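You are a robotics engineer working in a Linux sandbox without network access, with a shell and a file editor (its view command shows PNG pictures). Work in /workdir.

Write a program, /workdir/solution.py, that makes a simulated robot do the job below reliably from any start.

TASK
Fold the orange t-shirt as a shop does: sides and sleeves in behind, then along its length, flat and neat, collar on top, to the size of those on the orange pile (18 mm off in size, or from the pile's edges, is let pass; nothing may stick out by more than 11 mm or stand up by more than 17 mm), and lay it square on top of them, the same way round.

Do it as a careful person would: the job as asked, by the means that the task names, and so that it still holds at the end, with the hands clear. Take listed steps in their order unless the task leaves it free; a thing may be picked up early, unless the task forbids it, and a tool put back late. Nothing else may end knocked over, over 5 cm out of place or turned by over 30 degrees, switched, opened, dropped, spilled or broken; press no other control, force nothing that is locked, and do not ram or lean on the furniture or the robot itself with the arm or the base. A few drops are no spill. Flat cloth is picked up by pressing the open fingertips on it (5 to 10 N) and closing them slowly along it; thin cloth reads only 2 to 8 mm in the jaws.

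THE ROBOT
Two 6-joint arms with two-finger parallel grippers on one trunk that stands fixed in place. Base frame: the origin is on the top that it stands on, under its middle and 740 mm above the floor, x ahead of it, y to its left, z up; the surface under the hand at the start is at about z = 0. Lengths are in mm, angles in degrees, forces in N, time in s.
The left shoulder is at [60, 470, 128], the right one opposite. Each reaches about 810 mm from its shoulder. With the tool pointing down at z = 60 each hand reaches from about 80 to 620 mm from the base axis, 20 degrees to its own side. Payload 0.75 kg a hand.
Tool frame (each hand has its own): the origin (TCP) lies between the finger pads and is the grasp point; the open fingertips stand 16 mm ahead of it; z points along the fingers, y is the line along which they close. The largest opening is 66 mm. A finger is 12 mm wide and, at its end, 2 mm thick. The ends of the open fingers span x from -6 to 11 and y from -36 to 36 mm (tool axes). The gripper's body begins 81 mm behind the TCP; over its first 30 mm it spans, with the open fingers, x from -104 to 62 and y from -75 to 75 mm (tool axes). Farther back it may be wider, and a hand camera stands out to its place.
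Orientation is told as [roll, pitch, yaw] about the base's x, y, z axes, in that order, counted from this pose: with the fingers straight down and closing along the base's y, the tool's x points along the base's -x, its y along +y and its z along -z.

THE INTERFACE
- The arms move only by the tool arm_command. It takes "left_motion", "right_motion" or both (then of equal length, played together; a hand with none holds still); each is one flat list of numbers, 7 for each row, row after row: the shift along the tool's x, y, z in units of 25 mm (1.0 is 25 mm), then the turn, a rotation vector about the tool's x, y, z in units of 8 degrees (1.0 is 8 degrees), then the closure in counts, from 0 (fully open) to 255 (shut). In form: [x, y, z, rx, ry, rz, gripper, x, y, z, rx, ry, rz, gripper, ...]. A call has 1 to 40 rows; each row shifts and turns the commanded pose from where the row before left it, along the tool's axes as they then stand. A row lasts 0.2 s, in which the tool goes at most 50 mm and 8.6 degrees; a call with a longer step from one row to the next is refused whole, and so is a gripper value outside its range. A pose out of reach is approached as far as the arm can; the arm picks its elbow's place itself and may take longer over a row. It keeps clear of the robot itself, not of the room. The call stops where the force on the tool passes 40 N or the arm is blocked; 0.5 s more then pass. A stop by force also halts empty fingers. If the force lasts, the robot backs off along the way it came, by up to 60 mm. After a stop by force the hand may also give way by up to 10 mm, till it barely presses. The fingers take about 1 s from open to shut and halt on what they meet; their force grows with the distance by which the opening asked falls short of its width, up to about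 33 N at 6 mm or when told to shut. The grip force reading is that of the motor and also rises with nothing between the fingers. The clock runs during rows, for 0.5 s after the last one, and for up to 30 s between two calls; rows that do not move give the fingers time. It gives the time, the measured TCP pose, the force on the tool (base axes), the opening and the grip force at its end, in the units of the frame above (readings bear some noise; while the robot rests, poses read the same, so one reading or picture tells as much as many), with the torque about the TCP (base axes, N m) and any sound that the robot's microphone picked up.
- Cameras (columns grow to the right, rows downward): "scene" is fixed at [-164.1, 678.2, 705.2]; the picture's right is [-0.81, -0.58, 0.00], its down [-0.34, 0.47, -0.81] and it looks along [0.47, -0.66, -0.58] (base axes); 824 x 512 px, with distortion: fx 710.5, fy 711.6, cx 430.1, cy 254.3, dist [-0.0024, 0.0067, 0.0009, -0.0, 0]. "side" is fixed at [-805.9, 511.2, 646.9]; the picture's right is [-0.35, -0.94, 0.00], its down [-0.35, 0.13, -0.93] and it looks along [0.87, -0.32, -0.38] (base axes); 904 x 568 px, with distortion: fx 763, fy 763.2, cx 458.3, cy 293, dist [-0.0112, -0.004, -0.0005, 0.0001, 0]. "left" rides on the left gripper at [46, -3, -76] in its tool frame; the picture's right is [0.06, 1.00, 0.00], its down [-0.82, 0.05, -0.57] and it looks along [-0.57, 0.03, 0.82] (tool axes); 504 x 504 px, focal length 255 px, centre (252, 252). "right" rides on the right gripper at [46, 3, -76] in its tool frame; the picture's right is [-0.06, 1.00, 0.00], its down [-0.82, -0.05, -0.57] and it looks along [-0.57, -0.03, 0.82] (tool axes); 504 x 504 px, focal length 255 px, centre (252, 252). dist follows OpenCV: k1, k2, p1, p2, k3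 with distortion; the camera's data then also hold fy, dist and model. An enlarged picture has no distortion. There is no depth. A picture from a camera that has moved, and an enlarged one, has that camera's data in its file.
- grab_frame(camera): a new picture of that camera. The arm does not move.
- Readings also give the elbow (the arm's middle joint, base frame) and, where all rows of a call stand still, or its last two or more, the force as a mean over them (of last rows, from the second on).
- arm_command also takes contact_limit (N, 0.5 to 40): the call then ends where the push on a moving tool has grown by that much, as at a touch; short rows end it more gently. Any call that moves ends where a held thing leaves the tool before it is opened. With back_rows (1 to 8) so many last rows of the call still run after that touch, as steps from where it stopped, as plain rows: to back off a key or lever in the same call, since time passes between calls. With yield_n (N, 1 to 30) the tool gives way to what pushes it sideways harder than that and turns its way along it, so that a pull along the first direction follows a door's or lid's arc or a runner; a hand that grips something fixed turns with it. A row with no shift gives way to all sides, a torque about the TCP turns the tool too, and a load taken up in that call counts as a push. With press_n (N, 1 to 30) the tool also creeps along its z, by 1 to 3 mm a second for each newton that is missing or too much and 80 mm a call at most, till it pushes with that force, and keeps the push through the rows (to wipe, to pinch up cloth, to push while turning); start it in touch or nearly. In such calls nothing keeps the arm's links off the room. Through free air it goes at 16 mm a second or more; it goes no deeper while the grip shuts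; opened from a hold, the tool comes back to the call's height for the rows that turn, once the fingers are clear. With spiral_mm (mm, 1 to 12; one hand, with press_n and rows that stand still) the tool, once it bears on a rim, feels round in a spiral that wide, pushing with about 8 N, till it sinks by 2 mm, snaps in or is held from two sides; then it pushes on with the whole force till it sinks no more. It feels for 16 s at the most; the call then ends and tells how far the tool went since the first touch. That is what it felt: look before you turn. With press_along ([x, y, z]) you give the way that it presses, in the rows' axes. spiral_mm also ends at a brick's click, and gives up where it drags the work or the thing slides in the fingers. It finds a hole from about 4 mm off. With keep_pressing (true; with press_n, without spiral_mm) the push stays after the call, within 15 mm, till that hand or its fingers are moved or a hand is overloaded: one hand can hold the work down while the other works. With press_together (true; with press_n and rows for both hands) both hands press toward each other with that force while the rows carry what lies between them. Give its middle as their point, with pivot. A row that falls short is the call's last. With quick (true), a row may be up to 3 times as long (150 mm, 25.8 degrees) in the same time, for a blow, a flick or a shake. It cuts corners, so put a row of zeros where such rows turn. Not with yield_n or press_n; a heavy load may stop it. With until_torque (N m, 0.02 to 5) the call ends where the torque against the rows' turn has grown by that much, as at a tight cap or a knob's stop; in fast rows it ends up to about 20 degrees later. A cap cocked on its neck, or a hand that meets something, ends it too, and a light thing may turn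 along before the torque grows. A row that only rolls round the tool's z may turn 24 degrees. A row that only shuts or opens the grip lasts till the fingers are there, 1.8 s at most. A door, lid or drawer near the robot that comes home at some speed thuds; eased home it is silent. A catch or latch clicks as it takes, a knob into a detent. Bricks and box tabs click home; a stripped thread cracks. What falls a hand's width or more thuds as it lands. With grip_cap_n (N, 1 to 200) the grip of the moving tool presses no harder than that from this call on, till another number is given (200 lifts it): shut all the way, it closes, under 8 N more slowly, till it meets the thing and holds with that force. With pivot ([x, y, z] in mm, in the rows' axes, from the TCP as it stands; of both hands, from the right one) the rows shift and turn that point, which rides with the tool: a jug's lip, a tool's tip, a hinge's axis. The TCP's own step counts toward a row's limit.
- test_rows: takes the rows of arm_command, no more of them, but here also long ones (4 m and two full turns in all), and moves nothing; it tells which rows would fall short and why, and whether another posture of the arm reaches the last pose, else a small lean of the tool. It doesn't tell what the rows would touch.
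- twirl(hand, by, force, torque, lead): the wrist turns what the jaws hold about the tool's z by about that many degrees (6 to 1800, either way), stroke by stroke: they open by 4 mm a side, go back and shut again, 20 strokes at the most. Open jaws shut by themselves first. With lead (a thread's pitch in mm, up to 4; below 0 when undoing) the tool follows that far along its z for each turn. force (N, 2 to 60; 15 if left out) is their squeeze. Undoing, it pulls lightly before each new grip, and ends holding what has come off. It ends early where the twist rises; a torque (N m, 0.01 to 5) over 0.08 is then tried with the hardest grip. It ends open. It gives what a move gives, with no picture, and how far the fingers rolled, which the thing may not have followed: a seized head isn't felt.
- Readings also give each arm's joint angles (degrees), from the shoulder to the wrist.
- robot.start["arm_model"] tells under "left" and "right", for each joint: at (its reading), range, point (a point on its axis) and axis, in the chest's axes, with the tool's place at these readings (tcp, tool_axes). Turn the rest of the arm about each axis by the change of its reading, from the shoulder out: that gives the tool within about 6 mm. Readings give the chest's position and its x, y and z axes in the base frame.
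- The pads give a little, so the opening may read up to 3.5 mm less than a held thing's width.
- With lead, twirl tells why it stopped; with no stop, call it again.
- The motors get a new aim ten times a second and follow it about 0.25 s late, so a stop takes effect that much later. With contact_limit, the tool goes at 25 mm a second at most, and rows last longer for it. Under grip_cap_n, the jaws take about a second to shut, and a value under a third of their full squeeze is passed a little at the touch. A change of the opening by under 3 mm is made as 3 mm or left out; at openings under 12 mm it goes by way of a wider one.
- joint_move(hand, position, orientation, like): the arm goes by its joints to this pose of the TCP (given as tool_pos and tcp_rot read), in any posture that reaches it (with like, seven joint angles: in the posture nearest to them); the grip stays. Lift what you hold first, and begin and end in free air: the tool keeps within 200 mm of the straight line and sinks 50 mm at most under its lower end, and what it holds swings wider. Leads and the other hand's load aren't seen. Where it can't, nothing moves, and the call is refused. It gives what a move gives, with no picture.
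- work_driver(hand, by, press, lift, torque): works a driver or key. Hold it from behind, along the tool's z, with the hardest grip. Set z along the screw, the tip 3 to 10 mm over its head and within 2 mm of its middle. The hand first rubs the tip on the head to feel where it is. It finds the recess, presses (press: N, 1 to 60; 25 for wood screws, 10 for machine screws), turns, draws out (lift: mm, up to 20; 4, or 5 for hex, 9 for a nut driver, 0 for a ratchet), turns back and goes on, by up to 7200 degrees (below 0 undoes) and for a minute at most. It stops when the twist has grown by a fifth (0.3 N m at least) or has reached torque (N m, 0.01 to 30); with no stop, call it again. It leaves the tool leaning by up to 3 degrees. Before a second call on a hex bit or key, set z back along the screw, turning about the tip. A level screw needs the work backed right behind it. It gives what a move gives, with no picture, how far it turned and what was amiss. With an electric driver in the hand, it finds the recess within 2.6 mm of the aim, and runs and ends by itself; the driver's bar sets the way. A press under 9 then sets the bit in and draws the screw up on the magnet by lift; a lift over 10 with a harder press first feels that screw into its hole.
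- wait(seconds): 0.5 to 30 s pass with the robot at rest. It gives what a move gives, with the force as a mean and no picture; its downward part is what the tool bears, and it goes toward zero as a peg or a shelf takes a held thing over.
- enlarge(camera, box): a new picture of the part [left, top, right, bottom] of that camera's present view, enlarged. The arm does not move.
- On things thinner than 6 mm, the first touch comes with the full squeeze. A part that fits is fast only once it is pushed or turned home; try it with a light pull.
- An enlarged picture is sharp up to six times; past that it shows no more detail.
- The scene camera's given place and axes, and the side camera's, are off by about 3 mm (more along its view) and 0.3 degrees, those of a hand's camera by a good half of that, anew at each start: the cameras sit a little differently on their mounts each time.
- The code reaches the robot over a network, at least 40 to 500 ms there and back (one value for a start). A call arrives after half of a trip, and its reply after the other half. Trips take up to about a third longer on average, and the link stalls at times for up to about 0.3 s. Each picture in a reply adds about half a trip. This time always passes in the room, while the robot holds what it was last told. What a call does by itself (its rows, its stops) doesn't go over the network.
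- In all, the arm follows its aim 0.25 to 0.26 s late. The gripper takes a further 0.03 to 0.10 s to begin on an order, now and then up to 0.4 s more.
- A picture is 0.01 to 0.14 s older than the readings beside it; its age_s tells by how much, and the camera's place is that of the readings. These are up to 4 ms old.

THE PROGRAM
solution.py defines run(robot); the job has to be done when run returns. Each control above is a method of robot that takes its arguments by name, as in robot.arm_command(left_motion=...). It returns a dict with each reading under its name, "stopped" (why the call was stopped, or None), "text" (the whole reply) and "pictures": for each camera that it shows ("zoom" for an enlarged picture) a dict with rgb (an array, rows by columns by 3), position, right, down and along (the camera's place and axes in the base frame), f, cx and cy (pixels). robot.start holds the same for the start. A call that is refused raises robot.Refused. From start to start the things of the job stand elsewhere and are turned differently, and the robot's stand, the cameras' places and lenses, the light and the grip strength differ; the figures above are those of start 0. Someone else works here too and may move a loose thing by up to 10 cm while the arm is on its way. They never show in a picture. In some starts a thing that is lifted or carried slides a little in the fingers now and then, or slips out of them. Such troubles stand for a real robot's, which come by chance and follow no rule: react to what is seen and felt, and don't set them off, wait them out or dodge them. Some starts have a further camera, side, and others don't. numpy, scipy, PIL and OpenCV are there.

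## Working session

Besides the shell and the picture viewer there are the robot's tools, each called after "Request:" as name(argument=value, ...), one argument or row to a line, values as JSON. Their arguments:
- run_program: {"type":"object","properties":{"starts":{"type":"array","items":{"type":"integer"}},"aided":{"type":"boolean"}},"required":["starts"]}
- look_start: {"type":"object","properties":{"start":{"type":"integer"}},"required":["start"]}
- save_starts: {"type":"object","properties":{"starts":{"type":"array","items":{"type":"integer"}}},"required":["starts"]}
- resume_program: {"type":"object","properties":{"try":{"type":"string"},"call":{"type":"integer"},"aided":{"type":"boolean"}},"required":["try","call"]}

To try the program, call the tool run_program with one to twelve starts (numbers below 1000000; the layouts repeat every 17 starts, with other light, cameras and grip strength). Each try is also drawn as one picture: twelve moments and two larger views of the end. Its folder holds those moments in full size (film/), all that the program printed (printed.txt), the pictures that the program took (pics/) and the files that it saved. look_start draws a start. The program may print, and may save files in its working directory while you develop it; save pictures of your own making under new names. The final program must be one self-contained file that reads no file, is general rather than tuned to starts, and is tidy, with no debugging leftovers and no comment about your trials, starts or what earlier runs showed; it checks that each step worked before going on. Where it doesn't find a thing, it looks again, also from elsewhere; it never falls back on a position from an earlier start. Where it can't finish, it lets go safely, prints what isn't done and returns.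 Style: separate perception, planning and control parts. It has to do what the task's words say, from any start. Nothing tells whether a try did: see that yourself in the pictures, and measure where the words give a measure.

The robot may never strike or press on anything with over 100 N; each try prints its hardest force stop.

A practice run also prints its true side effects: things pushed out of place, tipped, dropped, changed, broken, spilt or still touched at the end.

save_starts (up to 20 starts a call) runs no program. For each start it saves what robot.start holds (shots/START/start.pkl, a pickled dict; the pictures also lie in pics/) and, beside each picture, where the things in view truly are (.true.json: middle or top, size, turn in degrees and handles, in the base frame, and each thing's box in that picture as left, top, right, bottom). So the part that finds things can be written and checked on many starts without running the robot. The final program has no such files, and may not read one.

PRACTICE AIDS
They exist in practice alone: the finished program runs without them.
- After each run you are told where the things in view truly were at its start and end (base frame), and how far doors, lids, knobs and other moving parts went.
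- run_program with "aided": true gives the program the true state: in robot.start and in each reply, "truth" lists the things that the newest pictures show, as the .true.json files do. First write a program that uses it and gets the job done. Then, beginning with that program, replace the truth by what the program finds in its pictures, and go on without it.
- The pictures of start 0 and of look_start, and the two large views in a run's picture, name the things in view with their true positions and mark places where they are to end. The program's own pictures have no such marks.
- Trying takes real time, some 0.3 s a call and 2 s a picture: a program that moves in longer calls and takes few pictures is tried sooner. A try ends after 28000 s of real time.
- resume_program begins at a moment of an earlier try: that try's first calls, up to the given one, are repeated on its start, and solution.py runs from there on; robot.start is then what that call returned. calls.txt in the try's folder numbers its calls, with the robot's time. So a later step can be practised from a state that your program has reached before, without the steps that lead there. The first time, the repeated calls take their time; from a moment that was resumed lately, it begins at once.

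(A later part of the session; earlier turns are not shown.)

```bash
cd /workdir && cat src/75_skills*
```

```text
class Handler:
    """What the hands can do with cloth: look at it, pinch it, carry it and let it go."""
    HOVER = 24.0

    def __init__(self, rig):
        self.rig = rig
        self.lookouts = Lookouts(rig.calibration)
        self.holding = set()

    def look_at(self, points, rounds=1, hands=HANDS, used=None):
        """Pictures of these points, from places that differ."""
        rig, seen, views = self.rig, np.zeros(len(points)), []
        used = {hand: [] for hand in hands} if used is None else used
        for _ in range(rounds):
            goals = {}
            for hand in hands:
                joints, seen = self.lookouts.choose(hand, points, seen, rig.joints(hand), used[hand])
                used[hand].append(joints)
                goals[hand] = forward(hand, joints)
            with suppress(Trouble):
                rig.travel(goals, closure={hand: OPEN for hand in hands}, rest=1)
            views += [rig.look(hand) for hand in hands]
        return views

    def start_of(self, hand):
        """A hand's fingertips, and its tilt and spin, from which its next path begins."""
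        tcp, axes = self.rig.target(hand)
        return tcp + TIP * axes[:, 2], tilt_and_spin(axes)

    def aim_error(self, hand, pose):
        return pose[0] + TIP * pose[1][:, 2] - self.rig.tip(hand)

    def press(self, poses, opening, force):
        """Set the open fingertips down on the cloth in these poses, and press with this force."""
        rig = self.rig
        goals = {hand: (tcp + 60.0 * UP, axes) for hand, (tcp, axes) in poses.items()}
        for hand in set(HANDS) - set(poses) - self.holding:
            goals[hand] = parked(hand)
        rig.travel(goals, closure={hand: closure_for(opening) for hand in poses})
        rig.follow({hand: straight_path(rig.target(hand), (tcp + self.HOVER * UP, axes)) for hand, (tcp, axes) in poses.items()},
                   speed=25.0)
        rig.shift({hand: self.aim_error(hand, pose) + pressing_offset(hand, *pose, force) for hand, pose in poses.items()}, speed=12.0)
        for _ in range(3):
            excess = {hand: rig.pressure(hand) - force for hand in poses}
            amends = {hand: np.clip(excess[hand], -8.0, 12.0) * compliance(hand, poses[hand][0]) * UP
                      for hand in poses if not -2.5 < excess[hand] < 6.0}
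            if not amends:
                break
            rig.shift(amends, speed=12.0, rest=1)
        return {hand: rig.pressure(hand) for hand in poses}

    def drag(self, hand, path):
        """Slide the pile along under the open fingertips."""
        self.press({hand: (path.tcp[0], path.axes[0])}, FULL_OPENING, 11.0)
        depth = self.rig.target(hand)[0][2] - path.tcp[0, 2]
        self.rig.follow({hand: Path(path.tcp + depth * UP, path.axes)}, speed=24.0, turning=6.0, press_n=8.0)
        trace("dragged", self.aim_error(hand, (path.tcp[-1], path.axes[-1])), self.rig.pressure(hand))
        self.rig.shift({hand: 60.0 * UP}, speed=25.0)

    def push(self, hand, path, opening=FULL_OPENING):
        """Come down at the start of a level path, sweep along it with the open fingers, back off and rise."""
        rig, start = self.rig, (path.tcp[0], path.axes[0])
        rig.travel({hand: (at_height(start[0], 140.0), start[1]), OTHER[hand]: parked(OTHER[hand])}, closure={hand: closure_for(opening)})
        rig.follow({hand: straight_path(rig.target(hand), (start[0] + 6.0 * UP, start[1]))}, speed=25.0)
        error = self.aim_error(hand, start) + 6.0 * UP
        rig.follow({hand: straight_path(rig.target(hand)) + Path(path.tcp + error, path.axes)}, speed=22.0, turning=6.0)
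        trace("pushed", error, self.aim_error(hand, (path.tcp[-1], path.axes[-1])), tilt_and_spin(path.axes[-1])[0], rig.pressure(hand))
        tcp, axes = rig.target(hand)
        back = tcp + 22.0 * unit((path.tcp[0] - path.tcp[1]) * [1, 1, 0]) + 8.0 * UP
        rig.follow({hand: straight_path((tcp, axes), (back, axes), (at_height(back, 140.0), axes))}, speed=25.0)

    def pinch(self, poses, touch=Touch()):
        """Pinch up the cloth in these poses; raises Trouble if a hand stays empty."""
        force = self.press(poses, touch.opening, touch.force)
        self.holding |= set(poses)
        self.rig.fingers({hand: SHUT for hand in poses}, touch.rows)
        trace("pinched", *[x for h in poses for x in (h, self.aim_error(h, poses[h]), self.rig.gap(h), tilt_and_spin(poses[h][1])[0], force[h])])
        self.check_hold()

    def empty(self):
        """The hands that should hold cloth and don't."""
        return sorted(hand for hand in self.holding if self.rig.gap(hand) < 0.8)

    def check_hold(self):
        if self.empty():
            raise Trouble("the %s hand holds no cloth" % self.empty()[0])

    def carry(self, paths, speed):
        self.rig.follow(paths, speed=speed)
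        self.check_hold()

    def lay(self, paths, hold, frame):
        """Pinch the cloth at the start of these paths, carry it along them and let it go at their end, in this frame."""
        self.pinch({hand: (path.tcp[0], path.axes[0]) for hand, path in paths.items()}, hold.touch)
        self.carry(paths, hold.speed)
        if hold not in (BY_SLEEVES, BY_HEM):
            self.rig.shift({hand: self.aim_error(hand, (path.tcp[-1], path.axes[-1])) for hand, path in paths.items()}, speed=10.0, rest=1)
        trace("placed", *[x for h, p in paths.items() for x in (h, self.rig.tip(h), self.aim_error(h, (p.tcp[-1], p.axes[-1])), tilt_and_spin(p.axes[-1])[0], self.rig.pressure(h))])
        self.let_go(list(paths), hold.touch.release, hold.touch.stroke * hold.way @ frame.axes())

    def let_go(self, hands, opening=Touch.release, stroke=np.zeros(2)):
        """Open the fingers, draw them off the cloth along a vector, and rise."""
        self.rig.fingers({hand: closure_for(opening) for hand in hands}, rows=3)
        self.holding -= set(hands)
        paths = {}
        for hand in hands:
            tip, (tilt, spin) = self.start_of(hand)
            route = tip + at_height(np.outer([0.0, 0.5, 1.0, 1.0, 1.0], stroke), np.array([0.0, 1.0, 3.0, 35.0, 70.0]))
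            paths[hand] = carry_path(hand, route, spin, tilt, None, wish=tilt)[0]
        self.rig.follow(paths, speed=25.0)

    def put_down(self):
        """Lower whatever the hands still hold towards the middle of the table, let it go, and lift them clear."""
        for hand in sorted(HANDS, key=lambda hand: (hand in self.holding, self.rig.gap(hand))):
            tip, (tilt, spin) = self.start_of(hand)
            with suppress(Trouble):
                if hand in self.holding and hand not in self.empty() and tip[2] > 110.0:
                    route = np.linspace(tip, at_height(MIDDLE + [0.0, SIDE[hand] * 110.0], 85.0), 15)
                    self.rig.follow({hand: carry_path(hand, route, spin, tilt, None)[0]}, speed=35.0)
            with suppress(Trouble):
                if hand in self.holding or tip[2] < 110.0:
                    self.let_go([hand])
                if tip[2] > 110.0:
                    self.rig.travel({hand: parked(hand)})
        self.holding.clear()


def compliance(hand, place):
    """By how many mm the soft arm gives for each newton with which it presses on this place."""
    return (norm((place - SHOULDER[hand])[:2]) / 570.0) ** 2


def pressing_offset(hand, tcp, axes, force):
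    """Where to aim from a place on the table so that the soft arm, which slides outward, presses on that place."""
    lean = np.sqrt(max(1 - axes[2, 2] ** 2, 0.0))
    touch = 1.6 + lean * (11.0 if axes[2, 0] < 0 else 6.0)
    return at_height(-0.3 * force * unit((tcp - SHOULDER[hand])[:2]), touch - force * compliance(hand, tcp))


def parked(hand):
    """A pose on the hand's own side, out of the other one's way."""
    return np.array([330.0, SIDE[hand] * 450.0, 260.0]), TOOL_DOWN
```

```bash
cd /workdir && cat src/80_job*
```

```text
# =============================================================================
# The job
# =============================================================================

WHOLE_TABLE = at_height(np.mgrid[-20:800:80, -600:601:80].reshape(2, -1).T, 0.0)
MOST_TROUBLES = 14


class Job:
    """The steps of the job, each checked before the next."""

    def __init__(self, robot):
        self.rig = Rig(robot)
        self.hands = Handler(self.rig)
        self.reach = Reach()
        self.random = np.random.default_rng(1)
        self.site = self.top = None
        self.pile = self.mark = None         # where the pile is now, and the print that shows on top of it
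        self.found = None                    # the same when the pile was first seen
        self.home = None                     # where the pile is to end
        self.missed = []                     # places where a pinch caught nothing
        self.troubles = 0

    def may_go_on(self, time_needed=0.0):
        return self.rig.reading["time_s"] + time_needed < V['time'] and self.troubles < MOST_TROUBLES

    # ----- looking -----

    def survey(self):
        """Calibrate, and find the table, the pile and the shirt."""
        rig, used, views = self.rig, {hand: [] for hand in HANDS}, []
        fixed = [View(name, picture, rig.calibration) for name, picture in rig.robot.start["pictures"].items() if name not in HANDS]
        for _ in range(3):
            views += self.hands.look_at(WHOLE_TABLE, 3, used=used)
            cloth = cloth_in_view(views)[0]
            if len(cloth) < 100:
                continue
            close = self.hands.look_at(spots_around(cloth, 25.0, 30.0, 35.0), 3, used=used)
            views += close
            agreement = calibrate(rig.calibration, views[-14:] + fixed)
            trace("calib", 100 * agreement); rig.robot.extra['cal'] = rig.calibration.values
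            self.found = find_pile(views[-12:]) if agreement > 0.5 else None
            if self.found:
                self.pile, self.mark = self.found
                self.site = Site(find_table(views), self.pile, self.reach)
                self.top = TopView(close, pile=self.pile)
                trace("pile", self.pile.centre, bearing(self.pile.ahead), self.pile.local(self.mark.centre), self.mark.height); rig.robot.extra['pile'] = vars(self.pile)
                return
        raise Trouble("the shirt and the pile were not found")

    def print_on_pile(self, views):
        """The print that was last seen on top of the pile, as these views show it; None if they don't."""
        mark = find_print(views, self.mark.centre, self.mark.height)
        alike = mark and abs(mark.height - self.mark.height) < 14.0 and abs(mark.offset_from(self.mark)[1]) < 35.0
        return mark if alike else None

    def move_pile(self, pile):
        self.pile, self.mark = pile, self.mark.moved_like(self.pile, pile)

    def locate_pile(self, expected):
        """Look for the pile where it is expected; returns whether it was seen."""
        self.move_pile(expected)
        used, views = {hand: [] for hand in HANDS}, []
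        for margin in (150.0, 200.0, 260.0):
            views += self.hands.look_at(spots_around([self.mark.centre], margin, self.mark.height), 2, used=used)
            mark = self.print_on_pile(views)
            if mark:
                self.move_pile(self.pile.moved_like(self.mark, mark))
                trace("pileat", self.pile.centre, bearing(self.pile.ahead), mark.height, len(views)); truth()
                return True
        trace("pile unseen")
        return False

    def inspect(self, places, tag, z=3.0):
        """Look at the shirt, which should be at these places, till all its outline is seen."""
        used = {hand: [] for hand in HANDS}
        views = self.hands.look_at(spots_around(places, 70.0, 0.0, 55.0), 2, used=used)
        mark = self.print_on_pile(views)
        if mark and mark.offset_from(self.mark)[0] > 20.0:
            self.locate_pile(self.pile.moved_like(self.mark, mark))
            self.site = Site(self.site.table, self.pile, self.reach)
        for _ in range(3):
            self.top = TopView(views, z=z, pile=self.pile)
            unseen = self.top.unseen_rim() if self.top.shows_cloth() else WHOLE_TABLE
            if len(unseen) < 40:
                break
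            views += self.hands.look_at(spots_around(unseen, 130.0), 1, used=used)
        trace("inspect", tag, len(views)); truth(); DEV_zoom(self, tag)

    def recover(self, trouble, places):
        """Put down what is held after a step has failed, and look at the shirt anew."""
        trace("trouble", trouble)
        self.troubles += 1
        lifted = any(self.rig.tip(hand)[2] > 70.0 for hand in self.hands.holding)
        self.missed += [self.rig.tip(hand) for hand in self.hands.empty()]
        self.hands.put_down()
        self.inspect(spots_around([MIDDLE], 250.0) if lifted or not len(places) else places, "trouble")

    def doubt(self, points):
        """A cost for pinching again where a pinch has caught nothing."""
        return 12.0 * sum(norm(points - place).min() < 35.0 for place in self.missed)

    # ----- spreading -----

    def pinch_alone(self, hand, pinch, top=None):
        options = pinch.options(hand, self.pile)
        if not options:
            raise Trouble("the cloth is out of reach")
        _, tilt, spin = (part[0] for part in options[0])
        point = pinch.point if top is None else fingers_fit(top, pinch.point[:2], spin + 90.0, Touch.opening, 24.0)
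        axes = leaned(tilt, spin)
        self.hands.pinch({hand: (point - TIP * axes[:, 2], axes)})

    def pinch_a_corner(self):
        """Pinch a corner of the cloth that stands well out, or else its part on the pile; returns the hand that has it."""
        options = [(-300.0, Pinch(at_height(corner, PILE_HEIGHT + 3.0), 0.0, 90.0), None)
                   for corner in [*self.pile.corners(-45.0), self.pile.centre]]
        if self.top.shows_cloth():
            options += [(score - 15 * self.site.crowding(pinch.point[None], 45.0, 25.0), pinch, self.top)
                        for score, pinch in corner_pinches(self.top)]
        _, hand, pinch, top = max(
            ((score - 10 * self.doubt(pinch.point[None]) - 6 * pinch.cost(hand, self.pile) - self.random.uniform(0, 25), hand, pinch, top)
             for score, pinch, top in options for hand in HANDS), key=lambda option: option[0])
        self.pinch_alone(hand, pinch, top)
        return hand

    def draw_out(self, hand):
        """Let the cloth hang from one hand, draw it out on the table and pinch its far end with the other."""
        line, other = self.site.for_drawing_out(hand), OTHER[hand]
        self.hands.carry(plan_drawing_out(hand, *self.hands.start_of(hand), line, self.pile), 48.0)
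        used = {other: []}
        for margin in (90.0, 200.0):
            views = self.hands.look_at(spots_around(line.point(np.arange(0, 200, 40.0), 0.0), margin), hands=[other], used=used)
            top = TopView(views, pile=self.pile)
            trace("tail", len(views)); truth()
            if top.shows_cloth(2000.0):
                self.pinch_alone(other, tail_pinch(top, self.rig.tip(hand)), top)
                return norm(self.rig.tip("left") - self.rig.tip("right"))
        raise Trouble("the cloth's end isn't seen")

    def shake_out(self):
        """Find two far corners of the cloth by letting it hang, and lay it out by them."""
        hand = self.pinch_a_corner()
        span = self.draw_out(hand)
        for wanted in (505.0, 472.0, 472.0):
            trace("span", span)
            if span > wanted:
                break
            self.hands.let_go([hand])
            self.rig.travel({hand: parked(hand)})
            hand = OTHER[hand]
            span = self.draw_out(hand)
        frame = self.site.for_shaking_out(span)
        trace("shake", span, frame.centre, bearing(frame.ahead))
        self.hands.carry(plan_shaking_out({hand: self.hands.start_of(hand) for hand in HANDS}, span, frame, self.site), 45.0)
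        self.hands.let_go(HANDS)
        self.inspect(np.vstack([frame.point(-depth, np.linspace(-1, 1, 9) * (span / 2 - 0.4 * depth)) for depth in (0, 100, 200, 300)]), "shake")

    def lay_out(self, grasps, tried):
        """Lay the shirt out by the best of these grasps that hasn't been tried too often; returns whether one was feasible."""
        options = []
        for grasp, hand in itertools.product(grasps, HANDS):
            goal, cost = self.site.placements.best(self.site.laying_cost(grasp.hold, hand))
            cost += self.site.grasp_cost(grasp, hand) + self.doubt(grasp.points) + 45.0 * (grasp.hold is BY_SLEEVES) + 2.0 * (not grasp.face_up)
            if sum(done.hold is grasp.hold for done in tried) < (3 if grasp.hold is BY_HEM else 2):
                options.append((cost, grasp, hand, goal))
        trace("options", [(round(min(o[0], 999)), o[1].hold is BY_HEM, o[2][0]) for o in options])
        for cost, grasp, hand, goal in sorted(options, key=lambda option: option[0])[:4]:
            paths = plan_lay_in_frame(grasp, hand, goal, self.pile) if cost < 120.0 else None
            if paths:
                kind = 'hem' if grasp.hold is BY_HEM else 'sleeve'
                trace("lay", kind, hand, grasp.points, goal.centre, bearing(goal.ahead))
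                tried.append(grasp)
                self.hands.lay(paths, grasp.hold, goal)
                self.inspect(goal.point(*np.vstack([PATTERN.points[::10], 0.5 * PATTERN.points[::20]]).T), kind)
                return True
        return False

    # ----- folding -----

    def fold_first_side(self, flat):
        """Fold one side of the flat shirt in behind; returns the strip to expect and that side, or None if the arms can't."""
        site, options = self.site, []
        for grasp, hand in itertools.product([side_grasp(self.top, flat, side) for side in (1, -1)], HANDS):
            cost = site.grasp_cost(grasp, hand) + self.doubt(grasp.points)
            goal, laying = site.placements.best(site.laying_cost(grasp.hold, hand))
            options.append((cost + laying + RELAYING, grasp, hand, goal))
            options.append((cost + site.tucking_cost(grasp.hold, hand)[site.placements.nearest(flat)], grasp, hand, flat))
        trace("first options", [(round(min(o[0], 999)), int(o[1].hold.way[1]), o[2][0], o[3] is flat) for o in options])
        for cost, grasp, hand, goal in sorted(options, key=lambda option: option[0])[:3]:
            paths = (plan_tuck if goal is flat else plan_lay_in_frame)(grasp, hand, goal, self.pile) if cost < 80.0 else None
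            if paths:
                trace("first", goal is flat, hand, grasp.hold.way[1], grasp.points, goal.centre, bearing(goal.ahead))
                self.hands.lay(paths, grasp.hold, goal)
                self.inspect(goal.point(*PATTERN.points[::10].T), "first", 6.0)
                return goal, int(grasp.hold.way[1])
        return None

    def fold_second_side(self, expected, done):
        """Fold the other side in behind, to suit the first; returns the strip, or None if a fold is amiss."""
        for _ in range(3):
            strip = measure_half_folded(self.top, expected, done)
            if strip is None:
                return None
            grasp = side_grasp(self.top, strip, -done)
            hands = sorted(HANDS, key=lambda hand: self.site.grasp_cost(grasp, hand))
            paths = plan_tuck(grasp, hands[0], strip, self.pile) or plan_tuck(grasp, hands[1], strip, self.pile)
            if paths is None:
                return None
            try:
                trace("second", hands[0], grasp.points, strip.centre, bearing(strip.ahead))
                self.hands.lay(paths, grasp.hold, strip)
            except Trouble as trouble:
                self.recover(trouble, strip.point(*PATTERN.points[::10].T))
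                continue
            self.inspect(strip.covering(), "strip", 9.0)
            return measure_strip(self.top, strip)
        return None

    def make_strip(self):
        """Spread the shirt and fold both its sides in behind; returns the strip that is left."""
        tried = []
        while self.may_go_on():
            try:
                seen = Sighting(self.top, bool(tried) and tried[-1].face_up) if self.top.shows_cloth() else None
                trace("seen", *(["collar" * bool(seen.collar), "hem" * bool(seen.hem), seen.hem and seen.hem.width, "up" * seen.face_up, "flat" * bool(seen.flat)] if seen else []))
                folded = seen and seen.flat and self.fold_first_side(seen.flat)
                if folded:
                    strip = self.fold_second_side(*folded)
                    if strip:
                        return strip
                elif not (seen and self.lay_out(spreading_grasps(seen), tried)):
                    tried = []
                    self.shake_out()
            except Trouble as trouble:
                self.recover(trouble, self.top.places())
        raise Trouble("the shirt could not be spread and folded")

    # ----- stacking -----

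    def fetch_pile(self, strip):
        """Slide the pile to where both hands reach over it."""
        seen = self.locate_pile(self.pile)
        self.home = self.home or home_between(self.found[0], self.pile)
        if not seen:
            raise Trouble("the pile isn't seen")
        goal = Site(self.site.table, self.pile, self.reach).staging(replace(strip, length=strip.length + 20.0, width=strip.width + 30.0))
        for _ in range(3):
            plan = plan_drag(self.pile, goal, PILE_HEIGHT - 1.0) if self.pile.offset_from(goal)[0] > 25.0 else None
            if plan is None:
                return
            self.hands.drag(*plan)
            if not self.locate_pile(goal):
                raise Trouble("the pile isn't seen")

    def return_pile(self):
        """Push the pile back to where it belongs; returns whether it is there."""
        for _ in range(6):
            plan = plan_push(self.site, self.pile, self.home) if self.pile.offset_from(self.home)[0] > 16.0 else None
            if plan is None:
                break
            hand, path, shift = plan
            try:
                self.hands.push(hand, path)
            except Trouble:
                self.hands.put_down()
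                shift = shift / 2
            self.locate_pile(replace(self.pile, centre=self.pile.centre + shift))
            DEV_look(self, 'back')
        trace("home", *self.pile.offset_from(self.home))
        return (np.abs(self.pile.offset_from(self.home)) < [35.0, 25.0]).all()

    def stack(self, strip):
        """Fold the strip along its length as it is laid on the pile."""
        while strip and self.troubles < MOST_TROUBLES:
            grasp = waist_grasp(self.top, strip)
            paths = plan_stacking(grasp, self.site.on_left, strip, self.pile)
            if paths is None:
                raise Trouble("the hands can't carry the shirt to the pile")
            try:
                trace("stack", grasp.points, strip.centre, bearing(strip.ahead), self.pile.centre, bearing(self.pile.ahead))
                self.hands.lay(paths, BY_WAIST, self.pile)
                return
            except Trouble as trouble:
                self.recover(trouble, strip.covering())
                strip = measure_strip(self.top, strip)
        raise Trouble("the shirt came undone on its way to the pile")

    def look_at_packet(self):
        """Pictures of the folded shirt on the pile, and its print in them."""
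        used, views = {hand: [] for hand in HANDS}, []
        for margin in (170.0, 220.0):
            views += self.hands.look_at(spots_around([self.pile.centre], margin, LOADED_HEIGHT), 3, used=used)
            mark = find_print(views, self.pile.centre, LOADED_HEIGHT)
            if mark:
                self.mark = mark
                break
        trace("packet", len(views), *([self.pile.local(mark.centre), mark.offset_from(self.pile)[1], mark.height] if mark else [])); truth()
        trace("over", overhangs(views, self.pile)[0][:, ::2].astype(int).tolist()); DEV_look(self, 'stacked')
        return views, mark

    def tidy(self):
        """Pat in what stands out over the pile's sides."""
        views, mark = self.look_at_packet()
        patted = False
        for over, places, outward in list(zip(*overhangs(views, self.pile)))[1:]:
            plan = plan_pat(pat_place(over, places), outward, over.max()) if V['pat_min'] < over.max() < 35.0 else None
            if plan:
                self.hands.push(*plan, V['pat_open'])
                patted = True
        if patted:
            views, mark = self.look_at_packet()

    def run(self):
        self.survey()
        strip = self.make_strip()
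        try:
            self.fetch_pile(strip)
            self.stack(strip)
            self.tidy()
        finally:
            self.return_pile()
        self.rig.travel({hand: parked(hand) for hand in HANDS})
```

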